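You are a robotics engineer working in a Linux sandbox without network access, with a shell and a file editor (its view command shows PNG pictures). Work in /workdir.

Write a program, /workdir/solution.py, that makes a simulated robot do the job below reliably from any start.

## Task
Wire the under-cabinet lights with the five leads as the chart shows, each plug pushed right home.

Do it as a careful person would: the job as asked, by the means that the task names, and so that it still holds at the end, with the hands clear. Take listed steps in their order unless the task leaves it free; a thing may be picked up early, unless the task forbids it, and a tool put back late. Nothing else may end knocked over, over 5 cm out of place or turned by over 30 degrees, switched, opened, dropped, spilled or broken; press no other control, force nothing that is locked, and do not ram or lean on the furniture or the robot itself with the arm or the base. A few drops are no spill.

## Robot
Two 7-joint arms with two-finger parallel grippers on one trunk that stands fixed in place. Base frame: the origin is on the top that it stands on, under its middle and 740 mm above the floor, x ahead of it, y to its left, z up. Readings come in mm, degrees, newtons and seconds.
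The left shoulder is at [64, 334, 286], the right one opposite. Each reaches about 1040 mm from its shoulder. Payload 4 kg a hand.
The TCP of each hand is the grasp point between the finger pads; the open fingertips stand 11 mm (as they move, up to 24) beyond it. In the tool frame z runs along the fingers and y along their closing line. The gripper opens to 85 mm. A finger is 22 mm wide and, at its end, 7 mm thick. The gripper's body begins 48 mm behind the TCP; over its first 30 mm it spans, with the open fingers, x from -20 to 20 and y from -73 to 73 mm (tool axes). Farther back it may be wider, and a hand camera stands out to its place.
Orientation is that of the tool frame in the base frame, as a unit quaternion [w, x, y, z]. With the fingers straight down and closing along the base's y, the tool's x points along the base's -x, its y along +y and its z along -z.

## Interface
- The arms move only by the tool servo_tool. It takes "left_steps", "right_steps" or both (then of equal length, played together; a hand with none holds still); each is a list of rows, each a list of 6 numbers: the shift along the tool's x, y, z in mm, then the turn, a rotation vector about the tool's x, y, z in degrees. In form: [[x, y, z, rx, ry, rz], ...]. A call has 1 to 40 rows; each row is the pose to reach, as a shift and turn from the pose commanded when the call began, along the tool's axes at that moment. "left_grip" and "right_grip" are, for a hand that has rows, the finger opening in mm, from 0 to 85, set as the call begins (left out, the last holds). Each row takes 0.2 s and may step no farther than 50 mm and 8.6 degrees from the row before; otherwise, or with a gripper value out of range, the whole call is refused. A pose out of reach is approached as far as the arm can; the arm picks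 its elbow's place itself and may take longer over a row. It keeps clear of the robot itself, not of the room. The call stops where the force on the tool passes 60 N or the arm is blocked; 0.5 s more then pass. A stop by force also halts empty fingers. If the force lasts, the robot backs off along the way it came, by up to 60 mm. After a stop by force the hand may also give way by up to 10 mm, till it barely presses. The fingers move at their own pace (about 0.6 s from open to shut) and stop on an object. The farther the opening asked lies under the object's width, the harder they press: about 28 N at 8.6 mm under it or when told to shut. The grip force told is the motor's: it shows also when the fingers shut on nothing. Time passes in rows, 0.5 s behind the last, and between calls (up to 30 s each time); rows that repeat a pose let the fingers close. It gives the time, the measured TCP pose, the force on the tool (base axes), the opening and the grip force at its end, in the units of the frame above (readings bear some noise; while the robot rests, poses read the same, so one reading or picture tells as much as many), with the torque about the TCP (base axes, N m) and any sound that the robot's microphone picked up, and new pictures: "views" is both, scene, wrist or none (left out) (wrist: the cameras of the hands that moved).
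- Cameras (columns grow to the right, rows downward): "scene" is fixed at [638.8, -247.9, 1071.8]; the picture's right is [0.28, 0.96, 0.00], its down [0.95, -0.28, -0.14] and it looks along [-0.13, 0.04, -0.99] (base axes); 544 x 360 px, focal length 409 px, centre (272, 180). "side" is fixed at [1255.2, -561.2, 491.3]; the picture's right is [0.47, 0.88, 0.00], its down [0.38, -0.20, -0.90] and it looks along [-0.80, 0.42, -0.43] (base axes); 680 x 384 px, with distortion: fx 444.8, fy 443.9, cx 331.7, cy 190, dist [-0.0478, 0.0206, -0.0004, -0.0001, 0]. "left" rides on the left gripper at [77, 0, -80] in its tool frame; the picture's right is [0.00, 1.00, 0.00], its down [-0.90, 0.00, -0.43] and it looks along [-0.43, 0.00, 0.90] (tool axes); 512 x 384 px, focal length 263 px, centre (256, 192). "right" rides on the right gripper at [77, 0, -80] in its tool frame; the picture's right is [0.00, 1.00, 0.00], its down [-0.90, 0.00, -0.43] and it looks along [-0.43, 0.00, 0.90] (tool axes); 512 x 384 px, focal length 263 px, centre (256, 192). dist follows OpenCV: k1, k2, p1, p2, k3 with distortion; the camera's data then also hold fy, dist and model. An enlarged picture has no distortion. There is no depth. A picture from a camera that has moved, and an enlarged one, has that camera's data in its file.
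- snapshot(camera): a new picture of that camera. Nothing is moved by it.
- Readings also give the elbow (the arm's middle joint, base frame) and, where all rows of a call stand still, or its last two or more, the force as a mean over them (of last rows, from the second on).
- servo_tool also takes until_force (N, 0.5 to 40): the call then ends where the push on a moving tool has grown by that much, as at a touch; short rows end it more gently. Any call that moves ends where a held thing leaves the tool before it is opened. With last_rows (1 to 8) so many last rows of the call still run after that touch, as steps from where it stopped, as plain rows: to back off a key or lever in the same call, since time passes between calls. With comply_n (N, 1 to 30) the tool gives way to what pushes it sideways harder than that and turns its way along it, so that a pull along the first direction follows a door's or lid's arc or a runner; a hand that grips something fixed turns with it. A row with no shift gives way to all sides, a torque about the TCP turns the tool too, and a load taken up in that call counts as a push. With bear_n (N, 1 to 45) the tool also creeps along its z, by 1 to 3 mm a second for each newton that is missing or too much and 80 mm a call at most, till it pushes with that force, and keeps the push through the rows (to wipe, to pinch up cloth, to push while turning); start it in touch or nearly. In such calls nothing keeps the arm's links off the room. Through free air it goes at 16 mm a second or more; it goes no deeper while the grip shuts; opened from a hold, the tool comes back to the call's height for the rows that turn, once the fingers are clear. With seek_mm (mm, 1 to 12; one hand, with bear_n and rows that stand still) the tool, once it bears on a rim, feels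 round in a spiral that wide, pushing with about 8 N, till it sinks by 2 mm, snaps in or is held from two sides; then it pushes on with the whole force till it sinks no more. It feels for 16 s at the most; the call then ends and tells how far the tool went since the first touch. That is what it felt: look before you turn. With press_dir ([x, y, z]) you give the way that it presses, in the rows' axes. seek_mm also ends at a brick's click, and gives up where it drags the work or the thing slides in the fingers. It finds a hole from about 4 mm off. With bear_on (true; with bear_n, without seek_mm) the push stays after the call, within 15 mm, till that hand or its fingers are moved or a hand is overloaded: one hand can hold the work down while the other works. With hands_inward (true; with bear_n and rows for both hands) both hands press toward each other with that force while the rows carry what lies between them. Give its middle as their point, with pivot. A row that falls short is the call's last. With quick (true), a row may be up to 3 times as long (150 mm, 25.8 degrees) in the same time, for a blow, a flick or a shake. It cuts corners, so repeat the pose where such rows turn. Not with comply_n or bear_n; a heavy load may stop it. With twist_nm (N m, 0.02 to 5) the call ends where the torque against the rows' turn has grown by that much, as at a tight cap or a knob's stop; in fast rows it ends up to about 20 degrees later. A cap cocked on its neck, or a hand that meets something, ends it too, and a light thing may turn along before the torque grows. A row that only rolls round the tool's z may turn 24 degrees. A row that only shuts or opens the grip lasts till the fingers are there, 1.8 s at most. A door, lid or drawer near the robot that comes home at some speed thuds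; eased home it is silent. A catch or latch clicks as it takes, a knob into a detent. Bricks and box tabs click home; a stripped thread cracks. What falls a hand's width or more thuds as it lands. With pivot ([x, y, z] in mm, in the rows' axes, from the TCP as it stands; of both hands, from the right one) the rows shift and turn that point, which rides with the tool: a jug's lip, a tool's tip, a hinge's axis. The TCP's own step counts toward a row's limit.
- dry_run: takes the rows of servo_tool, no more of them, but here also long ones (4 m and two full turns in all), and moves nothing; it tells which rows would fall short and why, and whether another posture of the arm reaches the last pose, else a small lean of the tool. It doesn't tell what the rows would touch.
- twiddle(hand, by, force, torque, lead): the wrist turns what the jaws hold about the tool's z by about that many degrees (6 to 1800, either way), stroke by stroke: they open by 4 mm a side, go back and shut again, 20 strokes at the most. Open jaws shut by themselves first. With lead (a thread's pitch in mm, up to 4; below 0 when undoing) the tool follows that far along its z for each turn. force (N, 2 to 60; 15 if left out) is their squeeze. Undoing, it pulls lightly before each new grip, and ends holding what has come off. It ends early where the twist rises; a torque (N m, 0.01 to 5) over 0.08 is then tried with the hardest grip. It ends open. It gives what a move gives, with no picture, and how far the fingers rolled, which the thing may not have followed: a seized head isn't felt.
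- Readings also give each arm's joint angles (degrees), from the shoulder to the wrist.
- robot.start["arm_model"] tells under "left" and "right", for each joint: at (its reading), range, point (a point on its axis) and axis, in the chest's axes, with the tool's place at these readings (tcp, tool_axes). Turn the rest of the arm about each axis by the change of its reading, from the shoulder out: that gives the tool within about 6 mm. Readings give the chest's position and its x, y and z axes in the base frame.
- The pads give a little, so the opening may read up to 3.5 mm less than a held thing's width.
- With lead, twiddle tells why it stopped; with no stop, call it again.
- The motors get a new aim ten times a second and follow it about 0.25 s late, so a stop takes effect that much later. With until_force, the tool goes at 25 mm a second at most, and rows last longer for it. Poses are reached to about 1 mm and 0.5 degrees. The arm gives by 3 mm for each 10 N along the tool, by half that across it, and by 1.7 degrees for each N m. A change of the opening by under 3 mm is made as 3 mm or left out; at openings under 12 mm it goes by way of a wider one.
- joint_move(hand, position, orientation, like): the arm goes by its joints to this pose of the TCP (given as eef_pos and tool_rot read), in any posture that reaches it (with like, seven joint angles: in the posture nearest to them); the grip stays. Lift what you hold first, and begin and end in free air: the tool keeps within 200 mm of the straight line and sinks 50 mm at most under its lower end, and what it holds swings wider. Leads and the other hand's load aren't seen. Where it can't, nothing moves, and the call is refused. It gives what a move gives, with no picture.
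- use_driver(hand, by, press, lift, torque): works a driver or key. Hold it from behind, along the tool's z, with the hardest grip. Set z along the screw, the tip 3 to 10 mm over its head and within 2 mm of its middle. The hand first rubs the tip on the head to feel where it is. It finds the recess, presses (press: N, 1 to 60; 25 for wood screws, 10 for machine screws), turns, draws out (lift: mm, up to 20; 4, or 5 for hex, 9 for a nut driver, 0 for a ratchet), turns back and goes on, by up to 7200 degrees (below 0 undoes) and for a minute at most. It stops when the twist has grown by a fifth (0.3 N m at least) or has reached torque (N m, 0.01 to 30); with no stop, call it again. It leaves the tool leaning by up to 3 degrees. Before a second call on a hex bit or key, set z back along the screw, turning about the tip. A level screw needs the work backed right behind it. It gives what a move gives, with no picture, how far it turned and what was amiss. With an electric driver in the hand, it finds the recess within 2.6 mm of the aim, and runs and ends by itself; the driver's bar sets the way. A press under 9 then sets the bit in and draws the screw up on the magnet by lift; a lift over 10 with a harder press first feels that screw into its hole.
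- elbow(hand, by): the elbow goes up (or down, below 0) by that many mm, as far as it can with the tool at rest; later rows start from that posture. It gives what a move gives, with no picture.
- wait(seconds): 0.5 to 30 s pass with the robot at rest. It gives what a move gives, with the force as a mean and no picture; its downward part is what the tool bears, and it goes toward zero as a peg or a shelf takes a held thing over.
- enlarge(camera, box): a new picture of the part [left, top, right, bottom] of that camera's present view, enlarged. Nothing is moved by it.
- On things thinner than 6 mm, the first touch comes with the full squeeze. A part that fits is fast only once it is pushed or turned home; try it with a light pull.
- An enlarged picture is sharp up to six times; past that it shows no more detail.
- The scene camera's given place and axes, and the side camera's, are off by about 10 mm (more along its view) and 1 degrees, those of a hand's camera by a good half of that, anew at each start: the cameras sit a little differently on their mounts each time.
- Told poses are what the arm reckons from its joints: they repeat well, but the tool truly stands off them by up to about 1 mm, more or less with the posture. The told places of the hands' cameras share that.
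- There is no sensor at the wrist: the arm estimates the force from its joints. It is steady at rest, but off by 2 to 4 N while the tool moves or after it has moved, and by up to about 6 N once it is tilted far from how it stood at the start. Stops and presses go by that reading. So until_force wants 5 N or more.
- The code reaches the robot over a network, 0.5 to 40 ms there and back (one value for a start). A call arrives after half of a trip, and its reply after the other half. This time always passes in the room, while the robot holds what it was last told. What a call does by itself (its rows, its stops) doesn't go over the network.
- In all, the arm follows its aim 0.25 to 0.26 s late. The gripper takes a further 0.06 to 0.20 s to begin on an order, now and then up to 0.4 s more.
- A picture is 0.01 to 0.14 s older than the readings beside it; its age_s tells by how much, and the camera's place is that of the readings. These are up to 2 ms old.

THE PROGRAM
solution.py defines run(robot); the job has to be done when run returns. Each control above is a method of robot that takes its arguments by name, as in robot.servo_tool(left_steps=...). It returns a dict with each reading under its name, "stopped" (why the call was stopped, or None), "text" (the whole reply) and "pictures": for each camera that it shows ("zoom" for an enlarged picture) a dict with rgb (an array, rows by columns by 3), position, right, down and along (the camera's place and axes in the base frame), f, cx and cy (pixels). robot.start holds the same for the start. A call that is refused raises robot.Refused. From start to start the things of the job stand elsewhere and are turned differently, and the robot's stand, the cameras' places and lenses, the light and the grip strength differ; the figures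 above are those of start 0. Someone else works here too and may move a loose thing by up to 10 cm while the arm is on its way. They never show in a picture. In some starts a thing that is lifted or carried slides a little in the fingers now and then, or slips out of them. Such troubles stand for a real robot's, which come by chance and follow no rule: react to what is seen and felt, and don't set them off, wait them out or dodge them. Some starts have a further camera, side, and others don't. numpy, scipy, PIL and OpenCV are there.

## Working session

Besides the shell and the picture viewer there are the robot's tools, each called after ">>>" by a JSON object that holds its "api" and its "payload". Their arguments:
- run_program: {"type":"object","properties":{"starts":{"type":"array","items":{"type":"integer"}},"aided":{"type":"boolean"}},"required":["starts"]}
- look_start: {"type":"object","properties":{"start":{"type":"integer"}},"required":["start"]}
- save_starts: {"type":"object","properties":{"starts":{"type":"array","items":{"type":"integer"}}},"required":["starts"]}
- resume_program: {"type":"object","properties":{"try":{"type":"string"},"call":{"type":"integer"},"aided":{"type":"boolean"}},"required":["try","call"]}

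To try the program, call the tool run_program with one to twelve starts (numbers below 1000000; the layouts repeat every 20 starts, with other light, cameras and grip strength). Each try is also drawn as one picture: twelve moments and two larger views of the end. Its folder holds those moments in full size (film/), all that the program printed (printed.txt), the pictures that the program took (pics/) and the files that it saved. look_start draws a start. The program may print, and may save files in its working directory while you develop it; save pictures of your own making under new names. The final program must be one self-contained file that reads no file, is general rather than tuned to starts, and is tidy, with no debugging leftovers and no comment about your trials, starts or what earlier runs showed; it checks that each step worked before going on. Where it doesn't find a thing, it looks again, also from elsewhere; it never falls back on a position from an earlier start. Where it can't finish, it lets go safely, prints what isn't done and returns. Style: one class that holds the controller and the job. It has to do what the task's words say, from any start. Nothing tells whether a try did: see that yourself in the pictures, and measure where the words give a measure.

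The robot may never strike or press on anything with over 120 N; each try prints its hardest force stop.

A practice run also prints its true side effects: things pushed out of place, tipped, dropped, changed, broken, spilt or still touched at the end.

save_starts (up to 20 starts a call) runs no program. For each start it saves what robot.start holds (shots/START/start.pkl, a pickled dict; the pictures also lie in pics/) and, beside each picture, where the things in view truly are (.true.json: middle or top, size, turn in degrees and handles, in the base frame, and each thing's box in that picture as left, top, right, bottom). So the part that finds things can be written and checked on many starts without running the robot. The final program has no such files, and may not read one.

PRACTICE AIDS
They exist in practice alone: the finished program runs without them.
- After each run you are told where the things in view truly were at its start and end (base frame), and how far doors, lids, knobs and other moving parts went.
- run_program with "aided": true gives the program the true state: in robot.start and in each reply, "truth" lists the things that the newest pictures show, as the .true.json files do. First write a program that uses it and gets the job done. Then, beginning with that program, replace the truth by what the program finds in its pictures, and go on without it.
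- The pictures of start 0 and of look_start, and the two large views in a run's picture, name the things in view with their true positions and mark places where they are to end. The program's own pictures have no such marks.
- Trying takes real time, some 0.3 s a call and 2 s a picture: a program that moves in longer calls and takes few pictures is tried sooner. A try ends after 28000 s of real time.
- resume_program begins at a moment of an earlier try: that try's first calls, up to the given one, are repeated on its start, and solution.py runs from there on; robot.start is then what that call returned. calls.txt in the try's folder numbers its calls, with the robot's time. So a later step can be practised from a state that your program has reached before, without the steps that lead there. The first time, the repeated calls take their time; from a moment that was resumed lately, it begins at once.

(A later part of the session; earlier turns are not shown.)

View /workdir/runs/038_start722008/film.png

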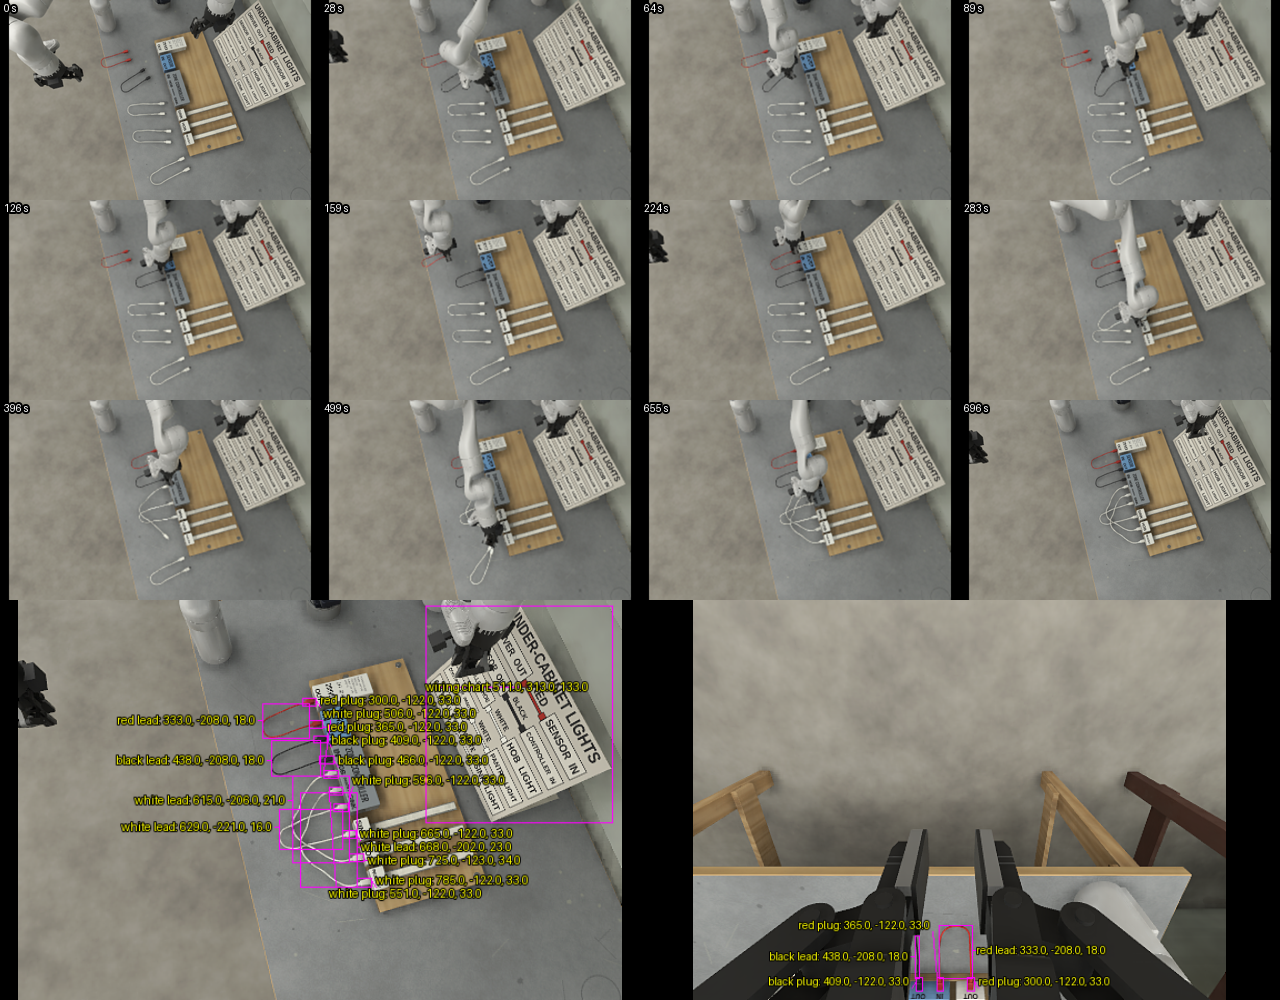

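>>> {"api": "run_program", "payload": {"starts": [810007,821009,832010,843012,854013,865014,876015,887016,898017,909018,920031,931051]}}

```text
start 810007: the program ran to its end; ended at 597 s after 407 calls; force stops 0; side effects: none; picture: runs/039_start810007/film.png
truly, at the start (base frame, mm): red lead middle [662.0, 348.0, 3.0]; red plug middle [718.0, 277.0, 7.0], turned -158.0 degrees; red plug middle [670.0, 257.0, 7.0], turned -158.0 degrees; black lead middle [514.0, 266.0, 3.0]; black plug middle [578.0, 200.0, 7.0], turned -153.0 degrees; black plug middle [531.0, 176.0, 7.0], turned -153.0 degrees; white lead middle [374.0, 260.0, 3.0]; white plug middle [449.0, 189.0, 7.0], turned -148.0 degrees; white plug middle [405.0, 161.0, 7.0], turned -148.0 degrees; white lead middle [250.0, 299.0, 5.0]; white plug middle [305.0, 209.0, 7.0], turned -161.0 degrees; white plug middle [262.0, 199.0, 7.0], turned -158.0 degrees; white lead middle [227.0, 294.0, 4.0]; white plug middle [198.0, 194.0, 7.0], turned 148.0 degrees; white plug middle [153.0, 222.0, 7.0], turned 152.0 degrees; wiring chart middle [598.0, -283.0, 133.0], turned 179.0 degrees
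truly, at the end (base frame, mm): red lead middle [668.0, 208.0, 18.0]; red plug middle [700.0, 122.0, 33.0], turned 180.0 degrees; red plug middle [635.0, 122.0, 33.0], turned 180.0 degrees; black lead middle [562.0, 208.0, 18.0]; black plug middle [591.0, 122.0, 33.0], turned 180.0 degrees; black plug middle [534.0, 122.0, 33.0], turned 180.0 degrees; white lead middle [371.0, 220.0, 14.0]; white plug middle [404.0, 122.0, 33.0], turned 180.0 degrees; white plug middle [335.0, 122.0, 33.0], turned 180.0 degrees; white lead middle [387.0, 193.0, 23.0]; white plug middle [494.0, 122.0, 33.0], turned -180.0 degrees; white plug middle [275.0, 122.0, 33.0], turned 180.0 degrees; white lead middle [334.0, 187.0, 29.0]; white plug middle [449.0, 122.0, 33.0], turned -180.0 degrees; white plug middle [215.0, 122.0, 33.0], turned 180.0 degrees; wiring chart middle [598.0, -283.0, 133.0], turned 179.0 degrees
All five leads are in, and each plug is home.

start 821009: the program ran to its end; ended at 600 s after 407 calls; force stops 0; side effects: none; picture: runs/039_start821009/film.png
truly, at the start (base frame, mm): red lead middle [197.0, -273.0, 3.0]; red plug middle [199.0, -181.0, 7.0], turned -18.0 degrees; red plug middle [249.0, -197.0, 7.0], turned -18.0 degrees; black lead middle [374.0, -288.0, 3.0]; black plug middle [323.0, -212.0, 7.0], turned 17.0 degrees; black plug middle [372.0, -196.0, 7.0], turned 17.0 degrees; white lead middle [521.0, -299.0, 3.0]; white plug middle [495.0, -198.0, 7.0], turned 0.0 degrees; white plug middle [547.0, -199.0, 7.0], turned 0.0 degrees; white lead middle [695.0, -260.0, 3.0]; white plug middle [663.0, -161.0, 7.0], turned 3.0 degrees; white plug middle [715.0, -158.0, 7.0], turned 3.0 degrees; white lead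 middle [794.0, -285.0, 3.0]; white plug middle [759.0, -186.0, 7.0], turned 5.0 degrees; white plug middle [811.0, -182.0, 7.0], turned 5.0 degrees
truly, at the end (base frame, mm): red lead middle [282.0, -208.0, 18.0]; red plug middle [250.0, -122.0, 33.0], turned 0.0 degrees; red plug middle [315.0, -122.0, 33.0], turned 0.0 degrees; black lead middle [388.0, -208.0, 18.0]; black plug middle [359.0, -122.0, 33.0], turned 0.0 degrees; black plug middle [416.0, -122.0, 33.0], turned 0.0 degrees; white lead middle [579.0, -221.0, 16.0]; white plug middle [546.0, -122.0, 33.0], turned 0.0 degrees; white plug middle [615.0, -122.0, 33.0], turned 0.0 degrees; white lead middle [565.0, -206.0, 21.0]; white plug middle [456.0, -122.0, 33.0], turned 0.0 degrees; white plug middle [675.0, -122.0, 33.0], turned 0.0 degrees; white lead middle [617.0, -202.0, 23.0]; white plug middle [501.0, -122.0, 33.0], turned 0.0 degrees; white plug middle [735.0, -122.0, 33.0], turned 0.0 degrees; wiring chart middle [525.0, 311.0, 133.0], turned -3.0 degrees
All five leads are in, and each plug is home.

start 832010: the program ran to its end; ended at 629 s after 449 calls; force stops 0; side effects: none; picture: runs/039_start832010/film.png
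truly, at the start (base frame, mm): red lead middle [234.0, -302.0, 3.0]; red plug middle [237.0, -211.0, 7.0], turned -19.0 degrees; red plug middle [287.0, -227.0, 7.0], turned -19.0 degrees; black lead middle [436.0, -245.0, 3.0]; black plug middle [429.0, -153.0, 7.0], turned -12.0 degrees; black plug middle [480.0, -164.0, 7.0], turned -12.0 degrees; white lead middle [536.0, -279.0, 3.0]; white plug middle [561.0, -179.0, 7.0], turned -29.0 degrees; white plug middle [607.0, -204.0, 7.0], turned -29.0 degrees; white lead middle [636.0, -343.0, 3.0]; white plug middle [661.0, -242.0, 7.0], turned -28.0 degrees; white plug middle [707.0, -266.0, 7.0], turned -28.0 degrees; white lead middle [794.0, -379.0, 2.0]; white plug middle [769.0, -278.0, 7.0], turned 0.0 degrees; white plug middle [821.0, -279.0, 7.0], turned 0.0 degrees; wiring chart middle [420.0, 283.0, 133.0], turned 0.0 degrees
truly, at the end (base frame, mm): red lead middle [333.0, -208.0, 18.0]; red plug middle [300.0, -122.0, 33.0], turned 0.0 degrees; red plug middle [365.0, -122.0, 33.0], turned 0.0 degrees; black lead middle [438.0, -208.0, 18.0]; black plug middle [409.0, -122.0, 33.0], turned 0.0 degrees; black plug middle [466.0, -122.0, 33.0], turned 0.0 degrees; white lead middle [667.0, -201.0, 17.0]; white plug middle [551.0, -123.0, 33.0], turned 1.0 degrees; white plug middle [785.0, -122.0, 33.0], turned 0.0 degrees; white lead middle [615.0, -205.0, 19.0]; white plug middle [506.0, -122.0, 33.0], turned 1.0 degrees; white plug middle [725.0, -122.0, 33.0], turned 0.0 degrees; white lead middle [634.0, -221.0, 17.0]; white plug middle [596.0, -123.0, 32.0], turned 0.0 degrees; white plug middle [665.0, -122.0, 33.0], turned 0.0 degrees; wiring chart middle [420.0, 283.0, 133.0], turned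 0.0 degrees
Setback: something lies too close to the white plug.
Setback: something lies too close to the white plug.
All five leads are in, and each plug is home.

start 843012: the program ran to its end; ended at 638 s after 432 calls; force stops 0; side effects: none; picture: runs/039_start843012/film.png
truly, at the start (base frame, mm): red lead middle [264.0, -368.0, 3.0]; red plug middle [243.0, -279.0, 7.0], turned -3.0 degrees; red plug middle [295.0, -282.0, 7.0], turned -3.0 degrees; black lead middle [459.0, -291.0, 3.0]; black plug middle [407.0, -216.0, 7.0], turned 18.0 degrees; black plug middle [456.0, -200.0, 7.0], turned 18.0 degrees; white lead middle [574.0, -296.0, 3.0]; white plug middle [503.0, -220.0, 7.0], turned 29.0 degrees; white plug middle [548.0, -195.0, 7.0], turned 29.0 degrees; white lead middle [669.0, -273.0, 3.0]; white plug middle [681.0, -169.0, 7.0], turned -21.0 degrees; white plug middle [729.0, -188.0, 7.0], turned -21.0 degrees; white lead middle [947.0, -260.0, 3.0]; white plug middle [871.0, -189.0, 7.0], turned 32.0 degrees; white plug middle [916.0, -161.0, 7.0], turned 32.0 degrees; wiring chart middle [421.0, 307.0, 133.0], turned 8.0 degrees
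truly, at the end (base frame, mm): red lead middle [332.0, -208.0, 18.0]; red plug middle [300.0, -122.0, 33.0], turned 0.0 degrees; red plug middle [365.0, -122.0, 33.0], turned 0.0 degrees; black lead middle [438.0, -208.0, 18.0]; black plug middle [409.0, -122.0, 33.0], turned 0.0 degrees; black plug middle [466.0, -122.0, 33.0], turned 0.0 degrees; white lead middle [616.0, -206.0, 21.0]; white plug middle [506.0, -122.0, 33.0], turned 0.0 degrees; white plug middle [725.0, -122.0, 33.0], turned 0.0 degrees; white lead middle [630.0, -221.0, 16.0]; white plug middle [596.0, -122.0, 33.0], turned 0.0 degrees; white plug middle [665.0, -122.0, 33.0], turned 0.0 degrees; white lead middle [667.0, -202.0, 23.0]; white plug middle [551.0, -122.0, 33.0], turned 0.0 degrees; white plug middle [785.0, -122.0, 33.0], turned 0.0 degrees; wiring chart middle [421.0, 307.0, 133.0], turned 8.0 degrees
All five leads are in, and each plug is home.

start 854013: the program ran to its end; ended at 724 s after 483 calls; force stops 0; side effects: none; picture: runs/039_start854013/film.png
truly, at the start (base frame, mm): red lead middle [243.0, -299.0, 3.0]; red plug middle [242.0, -207.0, 7.0], turned -15.0 degrees; red plug middle [292.0, -221.0, 7.0], turned -15.0 degrees; black lead middle [393.0, -339.0, 4.0]; black plug middle [399.0, -248.0, 7.0], turned -21.0 degrees; black plug middle [448.0, -266.0, 7.0], turned -20.0 degrees; white lead middle [405.0, -257.0, 3.0]; white plug middle [431.0, -156.0, 7.0], turned -29.0 degrees; white plug middle [476.0, -182.0, 7.0], turned -29.0 degrees; white lead middle [708.0, -259.0, 3.0]; white plug middle [632.0, -188.0, 7.0], turned 32.0 degrees; white plug middle [676.0, -160.0, 7.0], turned 32.0 degrees; white lead middle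 [846.0, -301.0, 3.0]; white plug middle [857.0, -198.0, 7.0], turned -21.0 degrees; white plug middle [905.0, -216.0, 7.0], turned -21.0 degrees; wiring chart middle [563.0, 295.0, 133.0], turned 1.0 degrees
truly, at the end (base frame, mm): red lead middle [333.0, -208.0, 18.0]; red plug middle [300.0, -122.0, 33.0], turned 0.0 degrees; red plug middle [365.0, -122.0, 33.0], turned 0.0 degrees; black lead middle [433.0, -208.0, 18.0]; black plug middle [409.0, -122.0, 33.0], turned 0.0 degrees; black plug middle [466.0, -122.0, 33.0], turned 0.0 degrees; white lead middle [611.0, -206.0, 21.0]; white plug middle [506.0, -122.0, 33.0], turned 0.0 degrees; white plug middle [725.0, -122.0, 33.0], turned 0.0 degrees; white lead middle [631.0, -221.0, 16.0]; white plug middle [596.0, -122.0, 33.0], turned 0.0 degrees; white plug middle [665.0, -122.0, 33.0], turned 0.0 degrees; white lead middle [668.0, -202.0, 22.0]; white plug middle [551.0, -122.0, 33.0], turned 0.0 degrees; white plug middle [785.0, -122.0, 33.0], turned 0.0 degrees; wiring chart middle [563.0, 295.0, 133.0], turned 1.0 degrees
Setback: something lies too close to the black plug.
Setback: something lies too close to the black plug.
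Setback: something lies too close to the black plug.
All five leads are in, and each plug is home.

start 865014: the program ran to its end; ended at 630 s after 418 calls; force stops 0; side effects: none; picture: runs/039_start865014/film.png
truly, at the start (base frame, mm): red lead middle [284.0, -300.0, 3.0]; red plug middle [210.0, -246.0, 7.0], turned 37.0 degrees; red plug middle [252.0, -215.0, 7.0], turned 37.0 degrees; black lead middle [438.0, -350.0, 3.0]; black plug middle [448.0, -259.0, 7.0], turned -23.0 degrees; black plug middle [496.0, -278.0, 7.0], turned -23.0 degrees; white lead middle [542.0, -258.0, 3.0]; white plug middle [568.0, -155.0, 7.0], turned -34.0 degrees; white plug middle [611.0, -184.0, 7.0], turned -34.0 degrees; white lead middle [671.0, -266.0, 3.0]; white plug middle [686.0, -163.0, 7.0], turned -23.0 degrees; white plug middle [734.0, -183.0, 7.0], turned -23.0 degrees; white lead middle [879.0, -333.0, 3.0]; white plug middle [804.0, -261.0, 7.0], turned 31.0 degrees; white plug middle [848.0, -234.0, 7.0], turned 31.0 degrees; wiring chart middle [409.0, 299.0, 133.0], turned -1.0 degrees
truly, at the end (base frame, mm): red lead middle [332.0, -208.0, 18.0]; red plug middle [300.0, -122.0, 33.0], turned 0.0 degrees; red plug middle [365.0, -122.0, 33.0], turned 0.0 degrees; black lead middle [438.0, -208.0, 18.0]; black plug middle [409.0, -122.0, 33.0], turned 0.0 degrees; black plug middle [466.0, -122.0, 33.0], turned 0.0 degrees; white lead middle [642.0, -220.0, 16.0]; white plug middle [596.0, -122.0, 33.0], turned 0.0 degrees; white plug middle [665.0, -122.0, 33.0], turned 0.0 degrees; white lead middle [615.0, -206.0, 21.0]; white plug middle [506.0, -122.0, 33.0], turned 0.0 degrees; white plug middle [725.0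, -122.0, 33.0], turned 0.0 degrees; white lead middle [667.0, -202.0, 23.0]; white plug middle [551.0, -122.0, 33.0], turned 0.0 degrees; white plug middle [785.0, -122.0, 33.0], turned 0.0 degrees; wiring chart middle [409.0, 299.0, 133.0], turned -1.0 degrees
All five leads are in, and each plug is home.

start 876015: the program ran to its end; ended at 602 s after 413 calls; force stops 0; side effects: none; picture: runs/039_start876015/film.png
truly, at the start (base frame, mm): red lead middle [334.0, -333.0, 3.0]; red plug middle [266.0, -272.0, 7.0], turned 31.0 degrees; red plug middle [311.0, -245.0, 7.0], turned 31.0 degrees; black lead middle [364.0, -240.0, 3.0]; black plug middle [319.0, -160.0, 7.0], turned 12.0 degrees; black plug middle [370.0, -149.0, 7.0], turned 12.0 degrees; white lead middle [552.0, -268.0, 3.0]; white plug middle [496.0, -181.0, 7.0], turned 18.0 degrees; white plug middle [545.0, -165.0, 7.0], turned 18.0 degrees; white lead middle [686.0, -255.0, 3.0]; white plug middle [649.0, -157.0, 7.0], turned 6.0 degrees; white plug middle [701.0, -152.0, 7.0], turned 6.0 degrees; white lead middle [827.0, -376.0, 2.0]; white plug middle [762.0, -294.0, 7.0], turned 24.0 degrees; white plug middle [810.0, -273.0, 7.0], turned 24.0 degrees; wiring chart middle [476.0, 315.0, 133.0], turned -3.0 degrees
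truly, at the end (base frame, mm): red lead middle [333.0, -208.0, 18.0]; red plug middle [300.0, -122.0, 33.0], turned 0.0 degrees; red plug middle [365.0, -122.0, 33.0], turned 0.0 degrees; black lead middle [438.0, -208.0, 18.0]; black plug middle [409.0, -122.0, 33.0], turned 0.0 degrees; black plug middle [466.0, -122.0, 33.0], turned 0.0 degrees; white lead middle [616.0, -206.0, 21.0]; white plug middle [506.0, -122.0, 33.0], turned 0.0 degrees; white plug middle [725.0, -122.0, 33.0], turned 0.0 degrees; white lead middle [632.0, -221.0, 16.0]; white plug middle [596.0, -122.0, 33.0], turned 0.0 degrees; white plug middle [665.0, -122.0, 33.0], turned 0.0 degrees; white lead middle [667.0, -202.0, 22.0]; white plug middle [551.0, -123.0, 32.0], turned 1.0 degrees; white plug middle [785.0, -122.0, 33.0], turned 0.0 degrees; wiring chart middle [476.0, 315.0, 133.0], turned -3.0 degrees
All five leads are in, and each plug is home.

start 887016: the program ran to its end; ended at 605 s after 412 calls; force stops 0; side effects: none; picture: runs/039_start887016/film.png
truly, at the start (base frame, mm): red lead middle [250.0, -261.0, 3.0]; red plug middle [230.0, -172.0, 7.0], turned -4.0 degrees; red plug middle [282.0, -176.0, 7.0], turned -4.0 degrees; black lead middle [440.0, -328.0, 3.0]; black plug middle [430.0, -236.0, 7.0], turned -11.0 degrees; black plug middle [481.0, -246.0, 7.0], turned -11.0 degrees; white lead middle [627.0, -290.0, 3.0]; white plug middle [574.0, -201.0, 7.0], turned 16.0 degrees; white plug middle [624.0, -187.0, 7.0], turned 14.0 degrees; white lead middle [733.0, -333.0, 3.0]; white plug middle [694.0, -237.0, 7.0], turned 11.0 degrees; white plug middle [735.0, -230.0, 7.0], turned 6.0 degrees; white lead middle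 [820.0, -349.0, 3.0]; white plug middle [771.0, -258.0, 7.0], turned 13.0 degrees; white plug middle [822.0, -246.0, 7.0], turned 13.0 degrees; wiring chart middle [464.0, 340.0, 133.0], turned -2.0 degrees
truly, at the end (base frame, mm): red lead middle [333.0, -208.0, 17.0]; red plug middle [300.0, -122.0, 33.0], turned 0.0 degrees; red plug middle [365.0, -122.0, 33.0], turned 0.0 degrees; black lead middle [438.0, -208.0, 18.0]; black plug middle [409.0, -122.0, 33.0], turned 0.0 degrees; black plug middle [466.0, -122.0, 33.0], turned 0.0 degrees; white lead middle [630.0, -221.0, 16.0]; white plug middle [596.0, -122.0, 33.0], turned 0.0 degrees; white plug middle [665.0, -122.0, 33.0], turned 0.0 degrees; white lead middle [614.0, -206.0, 22.0]; white plug middle [506.0, -122.0, 33.0], turned 0.0 degrees; white plug middle [725.0, -122.0, 33.0], turned 0.0 degrees; white lead middle [667.0, -202.0, 24.0]; white plug middle [551.0, -122.0, 33.0], turned 0.0 degrees; white plug middle [785.0, -122.0, 33.0], turned 0.0 degrees; wiring chart middle [464.0, 340.0, 133.0], turned -2.0 degrees
All five leads are in, and each plug is home.

start 898017: the program ran to its end; ended at 702 s after 479 calls; force stops 0; side effects: none; picture: runs/039_start898017/film.png
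truly, at the start (base frame, mm): red lead middle [301.0, -358.0, 3.0]; red plug middle [254.0, -279.0, 7.0], turned 14.0 degrees; red plug middle [305.0, -267.0, 7.0], turned 14.0 degrees; black lead middle [423.0, -289.0, 3.0]; black plug middle [391.0, -203.0, 7.0], turned 4.0 degrees; black plug middle [443.0, -200.0, 7.0], turned 4.0 degrees; white lead middle [541.0, -266.0, 3.0]; white plug middle [560.0, -164.0, 7.0], turned -25.0 degrees; white plug middle [607.0, -186.0, 7.0], turned -25.0 degrees; white lead middle [611.0, -350.0, 3.0]; white plug middle [609.0, -246.0, 7.0], turned -13.0 degrees; white plug middle [659.0, -258.0, 7.0], turned -13.0 degrees; white lead middle [731.0, -261.0, 3.0]; white plug middle [693.0, -164.0, 7.0], turned 7.0 degrees; white plug middle [745.0, -158.0, 7.0], turned 7.0 degrees; wiring chart middle [465.0, 298.0, 133.0], turned 4.0 degrees
truly, at the end (base frame, mm): red lead middle [333.0, -208.0, 18.0]; red plug middle [300.0, -122.0, 33.0], turned 0.0 degrees; red plug middle [365.0, -122.0, 33.0], turned 0.0 degrees; black lead middle [438.0, -208.0, 18.0]; black plug middle [409.0, -122.0, 33.0], turned 0.0 degrees; black plug middle [466.0, -122.0, 33.0], turned 0.0 degrees; white lead middle [663.0, -201.0, 21.0]; white plug middle [551.0, -122.0, 33.0], turned 0.0 degrees; white plug middle [785.0, -122.0, 33.0], turned -1.0 degrees; white lead middle [615.0, -213.0, 16.0]; white plug middle [596.0, -122.0, 33.0], turned 0.0 degrees; white plug middle [665.0, -122.0, 33.0], turned 0.0 degrees; white lead middle [622.0, -201.0, 21.0]; white plug middle [506.0, -122.0, 33.0], turned 0.0 degrees; white plug middle [725.0, -122.0, 33.0], turned 0.0 degrees; wiring chart middle [465.0, 298.0, 133.0], turned 4.0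 degrees
Setback: something lies too close to the white plug.
All five leads are in, and each plug is home.

start 909018: the program ran to its end; ended at 596 s after 407 calls; force stops 0; side effects: none; picture: runs/039_start909018/film.png
truly, at the start (base frame, mm): red lead middle [769.0, 342.0, 3.0]; red plug middle [783.0, 251.0, 7.0], turned 172.0 degrees; red plug middle [732.0, 258.0, 7.0], turned 172.0 degrees; black lead middle [511.0, 296.0, 3.0]; black plug middle [577.0, 233.0, 7.0], turned -150.0 degrees; black plug middle [532.0, 207.0, 7.0], turned -150.0 degrees; white lead middle [417.0, 289.0, 3.0]; white plug middle [452.0, 191.0, 7.0], turned -175.0 degrees; white plug middle [401.0, 186.0, 7.0], turned -175.0 degrees; white lead middle [282.0, 259.0, 3.0]; white plug middle [287.0, 156.0, 7.0], turned 168.0 degrees; white plug middle [236.0, 166.0, 7.0], turned 168.0 degrees; white lead middle [164.0, 330.0, 3.0]; white plug middle [176.0, 226.0, 7.0], turned 172.0 degrees; white plug middle [124.0, 234.0, 7.0], turned 172.0 degrees; wiring chart middle [593.0, -312.0, 133.0], turned 180.0 degrees
truly, at the end (base frame, mm): red lead middle [668.0, 208.0, 17.0]; red plug middle [700.0, 122.0, 33.0], turned 180.0 degrees; red plug middle [635.0, 122.0, 33.0], turned 180.0 degrees; black lead middle [562.0, 208.0, 18.0]; black plug middle [591.0, 122.0, 33.0], turned 180.0 degrees; black plug middle [534.0, 122.0, 33.0], turned -180.0 degrees; white lead middle [371.0, 221.0, 16.0]; white plug middle [404.0, 122.0, 33.0], turned 180.0 degrees; white plug middle [335.0, 122.0, 33.0], turned 180.0 degrees; white lead middle [385.0, 206.0, 21.0]; white plug middle [494.0, 122.0, 33.0], turned -180.0 degrees; white plug middle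 [275.0, 122.0, 33.0], turned 180.0 degrees; white lead middle [333.0, 202.0, 23.0]; white plug middle [449.0, 122.0, 33.0], turned -179.0 degrees; white plug middle [215.0, 122.0, 33.0], turned 180.0 degrees; wiring chart middle [593.0, -312.0, 133.0], turned 180.0 degrees
All five leads are in, and each plug is home.

start 920031: the program ran to its end; ended at 675 s after 470 calls; force stops 0; side effects: none; picture: runs/039_start920031/film.png
truly, at the start (base frame, mm): red lead middle [399.0, -335.0, 4.0]; red plug middle [337.0, -268.0, 7.0], turned 27.0 degrees; red plug middle [383.0, -245.0, 7.0], turned 27.0 degrees; black lead middle [431.0, -355.0, 3.0]; black plug middle [443.0, -264.0, 7.0], turned -23.0 degrees; black plug middle [491.0, -286.0, 7.0], turned -24.0 degrees; white lead middle [499.0, -246.0, 3.0]; white plug middle [434.0, -160.0, 7.0], turned -2.0 degrees; white plug middle [486.0, -162.0, 7.0], turned -2.0 degrees; white lead middle [740.0, -307.0, 3.0]; white plug middle [673.0, -228.0, 7.0], turned 26.0 degrees; white plug middle [720.0, -205.0, 7.0], turned 26.0 degrees; white lead middle [787.0, -376.0, 3.0]; white plug middle [782.0, -272.0, 7.0], turned -12.0 degrees; white plug middle [833.0, -283.0, 7.0], turned -12.0 degrees; wiring chart middle [465.0, 306.0, 133.0], turned 0.0 degrees
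truly, at the end (base frame, mm): red lead middle [351.0, -204.0, 21.0]; red plug middle [300.0, -122.0, 33.0], turned 0.0 degrees; red plug middle [365.0, -122.0, 33.0], turned 0.0 degrees; black lead middle [427.0, -207.0, 18.0]; black plug middle [409.0, -122.0, 33.0], turned 0.0 degrees; black plug middle [466.0, -122.0, 33.0], turned 0.0 degrees; white lead middle [623.0, -202.0, 21.0]; white plug middle [506.0, -122.0, 33.0], turned 0.0 degrees; white plug middle [725.0, -122.0, 33.0], turned 0.0 degrees; white lead middle [631.0, -221.0, 15.0]; white plug middle [596.0, -122.0, 33.0], turned 0.0 degrees; white plug middle [665.0, -122.0, 33.0], turned 0.0 degrees; white lead middle [667.0, -202.0, 22.0]; white plug middle [551.0, -123.0, 32.0], turned 1.0 degrees; white plug middle [785.0, -122.0, 33.0], turned 0.0 degrees; wiring chart middle [465.0, 306.0, 133.0], turned 0.0 degrees
Setback: the plug does not go home.
All five leads are in, and each plug is home.

start 931051: the program ran to its end; ended at 609 s after 419 calls; force stops 0; side effects: none; picture: runs/039_start931051/film.png
truly, at the start (base frame, mm): red lead middle [399.0, -335.0, 4.0]; red plug middle [337.0, -268.0, 7.0], turned 27.0 degrees; red plug middle [383.0, -245.0, 7.0], turned 27.0 degrees; black lead middle [431.0, -355.0, 3.0]; black plug middle [443.0, -264.0, 7.0], turned -23.0 degrees; black plug middle [491.0, -286.0, 7.0], turned -24.0 degrees; white lead middle [499.0, -246.0, 3.0]; white plug middle [434.0, -160.0, 7.0], turned -2.0 degrees; white plug middle [486.0, -162.0, 7.0], turned -2.0 degrees; white lead middle [740.0, -307.0, 3.0]; white plug middle [673.0, -228.0, 7.0], turned 26.0 degrees; white plug middle [720.0, -205.0, 7.0], turned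 26.0 degrees; white lead middle [787.0, -376.0, 3.0]; white plug middle [782.0, -272.0, 7.0], turned -12.0 degrees; white plug middle [833.0, -283.0, 7.0], turned -12.0 degrees; wiring chart middle [465.0, 306.0, 133.0], turned 0.0 degrees
truly, at the end (base frame, mm): red lead middle [350.0, -205.0, 21.0]; red plug middle [300.0, -122.0, 33.0], turned 0.0 degrees; red plug middle [365.0, -122.0, 33.0], turned 0.0 degrees; black lead middle [425.0, -207.0, 19.0]; black plug middle [409.0, -123.0, 34.0], turned 0.0 degrees; black plug middle [466.0, -122.0, 33.0], turned 0.0 degrees; white lead middle [623.0, -202.0, 21.0]; white plug middle [506.0, -122.0, 33.0], turned 0.0 degrees; white plug middle [725.0, -122.0, 33.0], turned 0.0 degrees; white lead middle [631.0, -221.0, 16.0]; white plug middle [596.0, -122.0, 33.0], turned 0.0 degrees; white plug middle [665.0, -122.0, 33.0], turned 0.0 degrees; white lead middle [667.0, -202.0, 23.0]; white plug middle [551.0, -122.0, 33.0], turned 0.0 degrees; white plug middle [785.0, -122.0, 33.0], turned 0.0 degrees; wiring chart middle [465.0, 306.0, 133.0], turned 0.0 degrees
All five leads are in, and each plug is home.
```

```bash
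cd /workdir && ls runs/039_start832010 runs/039_start832010/film | head -40; ls runs/039_start832010/pics | wc -l; ls runs/039_start832010/pics | tail -8; tail -12 runs/039_start832010/calls.txt | cut -c1-260; grep -n "def " solution.py | cut -c1-120
```

```text
runs/039_start832010:
calls.txt
film
film.png
pics
printed.txt
solution.py

runs/039_start832010/film:
00_0s.png
01_28s.png
02_64s.png
03_86s.png
04_111s.png
05_154s.png
06_195s.png
07_275s.png
08_345s.png
09_428s.png
10_596s.png
11_629s.png
248
487_zoom.json
487_zoom.png
489_zoom.json
489_zoom.png
491_zoom.json
491_zoom.png
493_zoom.json
493_zoom.png
438 610.6 s servo_tool
439 610.6 s enlarge
440 612.6 s servo_tool
441 612.6 s enlarge
442 614.7 s servo_tool
443 614.7 s enlarge
444 616.7 s servo_tool
445 616.7 s enlarge
446 618.1 s servo_tool
447 619.0 s servo_tool
448 622.0 s servo_tool
449 628.9 s servo_tool
86:    def __init__(self, robot):
105:    def turn(axis, degrees):
110:    def wrap(degrees):
114:    def bearing(vector):
118:    def level(degrees):
123:    def frame(yaw, pitch=0.0, roll=0.0):
127:    def tool_axes(self, heading, pitch=0.0):
131:    def from_board(self, points):
134:    def to_board(self, points):
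138:    def inward(self):
144:    def arm_geometry(self, hand):
156:    def measured(self, hand):
161:    def opening(self, hand):
164:    def force(self, hand):
167:    def arm_coordinates(self, hand, pose):
185:    def reachable(self, hand, pose):
199:    def off_the_stop(self, hand, point, heading, margin):
204:    def within_reach(self, hand, pose, about, most=30, axis=None):
215:    def path(self, hand, start, goal, step, straight=False):
242:    def route(self, hand, goals, step, straight=False):
248:    def rows(self, hand, poses):
255:    def servo(self, hand, poses, grip=None, **options):
278:    def miss(self, hand, pose):
284:    def go(self, hand, goals, step, straight=True, **options):
292:    def feel(self, hand, goal, force, step=5.0):
296:    def ease(self, hand, goal, force):
309:    def move(self, hand, *goals, step=40.0, straight=False, grip=None, within=None):
326:    def travel(self, hand, goal, grip=None, clearance=CLEAR_Z, within=None):
332:    def feasible(self, hand, goals):
348:    def grip(self, hand, width):
351:    def aloft(self, hand, azimuth, radius=420.0, height=310.0):
355:    def raise_elbow(self, hand):
363:    def park(self, hand):
367:        def merit(azimuth):
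380:    def unwind(self, hand):
394:    def take_turn(self, hand):
401:    def make_view(self, picture, hand=None):
411:    def remount(view, error):
417:    def look(self, hand, box=None):
430:    def look_at(self, hand, point, zoom):
443:    def project(view, points):
448:    def sample(image, pixels):
455:    def in_picture(view, pixels, margin=1.0):
462:    def rectify(self, view, points):
468:    def grid(xs, ys, zs):
473:    def camera_pose(self, hand, eye, heading, pitch):
483:    def board_evidence(self, views, xs, ys):
498:    def match_board(self, views, xs, ys, yaws):
508:            def inside(box, grow=0.0):
525:    def locate_board(self, views):
535:    def find_board(self):
559:    def bench_hands(self):
563:    def ready_hands(self):
566:    def dark_spots(self, view):
587:    def on_plane(self, view, pixels, height):
593:    def see_sockets(self, view):
613:    def adjust(self, hand, sightings):
615:        def sockets(x):
619:        def errors(x):
631:    def calibrate(self, hand):
663:    def label(self, views, socket, scale=1.0, margin=0.0):
670:        def detail(view):
679:    def read_names(self, views):
681:        def likeness(zone, light):
693:    def plan_view(self, views, box, scale):
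724:    def tints(contrast):
734:    def plug_parts():
745:    def outline(self, view, position, axes):
772:    def top_face(self, view, position, axes):
783:    def outline_match(self, plan, colour, position, axes, depths, shifts):
797:    def fit_plug(self, plan, colour, position, yaws, reach, depths=(0.5, 1.0, 1.8)):
810:    def refine_plug(self, plan, plug):
821:    def cover(self, plan, position, yaw, grow=0.0):
832:    def loose_plugs(self, plan, colour, known, least_score):
854:    def seat(self, socket, hand=None):
861:    def cord_evidence(self, plan, colour, plugs):
872:    def cord_start(self, plan, plug):
877:    def follow_cord(self, plan, evidence, plug, others):
922:    def matchings(cls, items):
930:    def counterpart(self, socket):
934:    def trace_cords(self, plan, plugs, ends):
949:    def hidden_plugs(self, plan, plugs, colour):
966:    def recall(self, ends):
970:            def apart(i, k):
985:    def link_plugs(self, plan, plugs, colour):
990:        def cost(i, k):
1007:    def remember(self, plug, place):
1015:    def survey_views(self, u, v, height, swing):
1033:    def missing(self, plugs):
1038:    def seated_plug(self, socket):
1042:    def survey(self):
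1071:    def leans(most):
1080:    def upright_pose(self, hand, point, yaw, flip, most, height):
1094:    def grasp_pose(self, hand, position, yaw, flip, most=MOST_LEAN):
1098:    def hold_of(self, pose, position, yaw, pitch=0.0):
1109:    def holding(self, hold, position, yaw):
1114:    def home_pose(self, hand, hold, socket):
1122:    def shifted(pose, shift):
1125:    def backed(self, pose, distance):
1130:    def lean_of(pose):
1135:    def look_from(self, hand, pose, position):
1141:    def look_down(self, hand, position, heading):
1151:    def find_again(self, plan, plug, turned=0.0):
1158:    def look_closely(self, hand, plug, flip):
1171:    def pitch_of(self, hand, plug, plan):
1191:    def clutter(self, plan, plug, width):
1201:    def things(plan):
1205:    def fingers_fit(self, plug, known):
1221:    def holds_plug(self, hand):
1224:    def reach_down(self, hand, pose):
1234:    def pick(self, hand, known, flip):
1262:    def carry(self, goal):
1270:    def let_go(self, hand):
1288:    def put_down(self, position, yaw):
1299:    def seek(self, hand, hold, axes):
1307:    def push_home(self, hand, hold, home):
1336:    def snapped(self):
1339:    def crosses_a_lead(self, hand, socket):
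1345:    def insert(self, socket):
1372:    def face_of(self, view, socket):
1379:    def seat_gap(self, socket):
1392:    def push_again(self, socket, gap):
1405:    def check_seat(self, socket):
1424:    def attempts_at(self, position):
1428:    def cord_of(self, plug):
1434:    def room_round(self, plug, stretch, avoid=None):
1441:        def pixels(points):
1455:    def free_spot(self, hand, flip, plug, near, avoid=None):
1468:    def resting_yaw(self, plug):
1472:    def lay_aside(self, plug, socket, avoid=None):
1493:    def pulls(self, plug):
1516:    def tug(self, plug):
1538:    def distance(self, hand, plug):
1541:    def nearest_hand(self, plug):
1544:    def sweep(self, plug):
1572:    def loop_of(self, colour, first, second):
1583:    def covering(loop, plug):
1588:    def winding(self, plug):
1592:    def uncrossed(self, left, right):
1598:    def allotments(self):
1612:    def order_costs(self, moves):
1636:        def cost(left, i):
1643:        def least(left):
1648:    def choices(self):
1659:    def turn_for(self, plug, socket):
1668:    def ways(self, plug, socket):
1682:    def plug_in(self, plug, socket, dearest):
1696:    def clear_for(self, plug, socket, moves):
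1709:    def step(self):
1724:    def recover(self):
1740:    def prepare(self):
1751:    def advance(self):
1763:    def undone(self):
1768:    def work(self):
1790:def run(robot):
```

```bash
cd /workdir && sed -n 1,84p solution.py
```

```text
"""Wire the under-cabinet lights with the five leads, as the chart shows.

The chart joins the driver to the sensor in red, the sensor to the controller in black, and
each zone of the controller in white to the light of the same name.

The board is found in the pictures, each hand camera is calibrated on its sockets, and the
names over the sockets are matched. Then, plug by plug: survey the leads from above, follow
their cords, look closely at the plug, grip it, carry it to its socket, push it home and check
its seat.

Lengths are in mm, angles in degrees, forces in N. The board frame has its origin on the bench
under the driver's socket, u along the row of sockets, v into the sockets and z up. A plug's
frame has its origin in the middle of its body and x along its pin.
"""
import collections
import contextlib
import functools
import itertools
from types import SimpleNamespace

import cv2
import numpy as np
from scipy.ndimage import gaussian_filter1d
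from scipy.optimize import least_squares
from scipy.spatial.transform import Rotation

HANDS = ("left", "right")
UP = np.array([0.0, 0.0, 1.0])

# The board: outline and box tops as (u0, u1, v0, v1), and the sockets' places along its front.
BOARD = (-67.0, 557.0, 0.0, 270.0)
BOARD_TOP, BOX_TOP, SOCKET_Z, LABEL_Z = 20.0, 58.0, 33.0, 50.5
SENSOR_BOX = (45.0, 129.0, 0.0, 60.0)
OTHER_BOXES = ((-29, 29, 0, 150), (144, 319, 0, 74), (340, 390, 0, 35), (400, 450, 0, 35),
               (460, 510, 0, 35))
SOCKET_U = np.array([0.0, 65.0, 109.0, 166.0, 206.0, 251.0, 296.0, 365.0, 425.0, 485.0])
SOCKET_NAMES = ("the driver's output", "the sensor's input", "the sensor's output", "the controller's input",
                "the first zone", "the second zone", "the third zone",
                "the first light", "the second light", "the third light")
DRIVER_OUT, SENSOR_IN, SENSOR_OUT, CONTROLLER_IN = range(4)
ZONE_SOCKETS, LIGHT_SOCKETS = (4, 5, 6), (7, 8, 9)

# A plug along its own x, and the cord between the two plugs of a lead.
PIN_TIP, BODY_END, TAIL = 22.0, 12.0, -22.0
HALF_WIDTH, EDGE_RADIUS, CORD_RADIUS = 6.5, 2.0, 2.0
PLUG_SCORE, CLOSE_SCORE, CORD_COST = 0.34, 0.44, 150.0
CORD_LENGTH = {"red": 282.0, "black": 282.0, "white": 334.0}
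PIN = PIN_TIP - BODY_END

# The part of the bench that is surveyed, and the part where plugs may be laid down.
BENCH = (-200.0, 760.0, -400.0, 40.0)
LAYING = (-100.0, 600.0, -200.0, -70.0)

# The gripper, and how far its camera may be off its told place and axes.
MOUNT_ERROR = np.array([4.0, 4.0, 10.0, 0.7, 0.7, 0.7])
FINGER_REACH, FINGER_HALF_WIDTH, FINGER_THICKNESS, OPEN = 24.3, 11.0, 7.0, 21.0
GRIP_Z, GRIP_BEHIND, MOST_LEAN = 28.6, 3.0, 30

# Heights of a carried plug: over the bench, and over finished leads, whose cords may stand up.
CARRY_Z, CROSSING_Z = 54.0, 88.0

# Heights of the hand over a plug, of a hand clear of all cords, and of the camera for a close look.
HOVER_Z, CLEAR_Z, EYE_Z = 90.0, 165.0, 188.0

# The step aside for a second look at a plug, the least pitch that this look can tell, and the
# factor by which the fit of a level outline overrates it.
SIDE_STEP, LEAST_PITCH, OVERRATING = 100.0, 4.0, 1.2

# Pushing home, and the gaps that a plug may leave: at first sight, and when pushed again.
FIRM_PUSH, PUSH_LIMIT = 21.0, 46.0
HOME_GAP, PUSHED_GAP, CREEP = 0.8, 1.5, 0.4

# The gap that the outline of a flush plug seems to leave; a white one merges with its box.
FLUSH_GAP = {"red": 0.6, "black": 0.5, "white": 1.7}

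ROUNDS = 60


class Setback(Exception):
    """A step did not work; the job goes on from a fresh look."""


class Electrician:
    """Controller of both arms, and the wiring job."""
```

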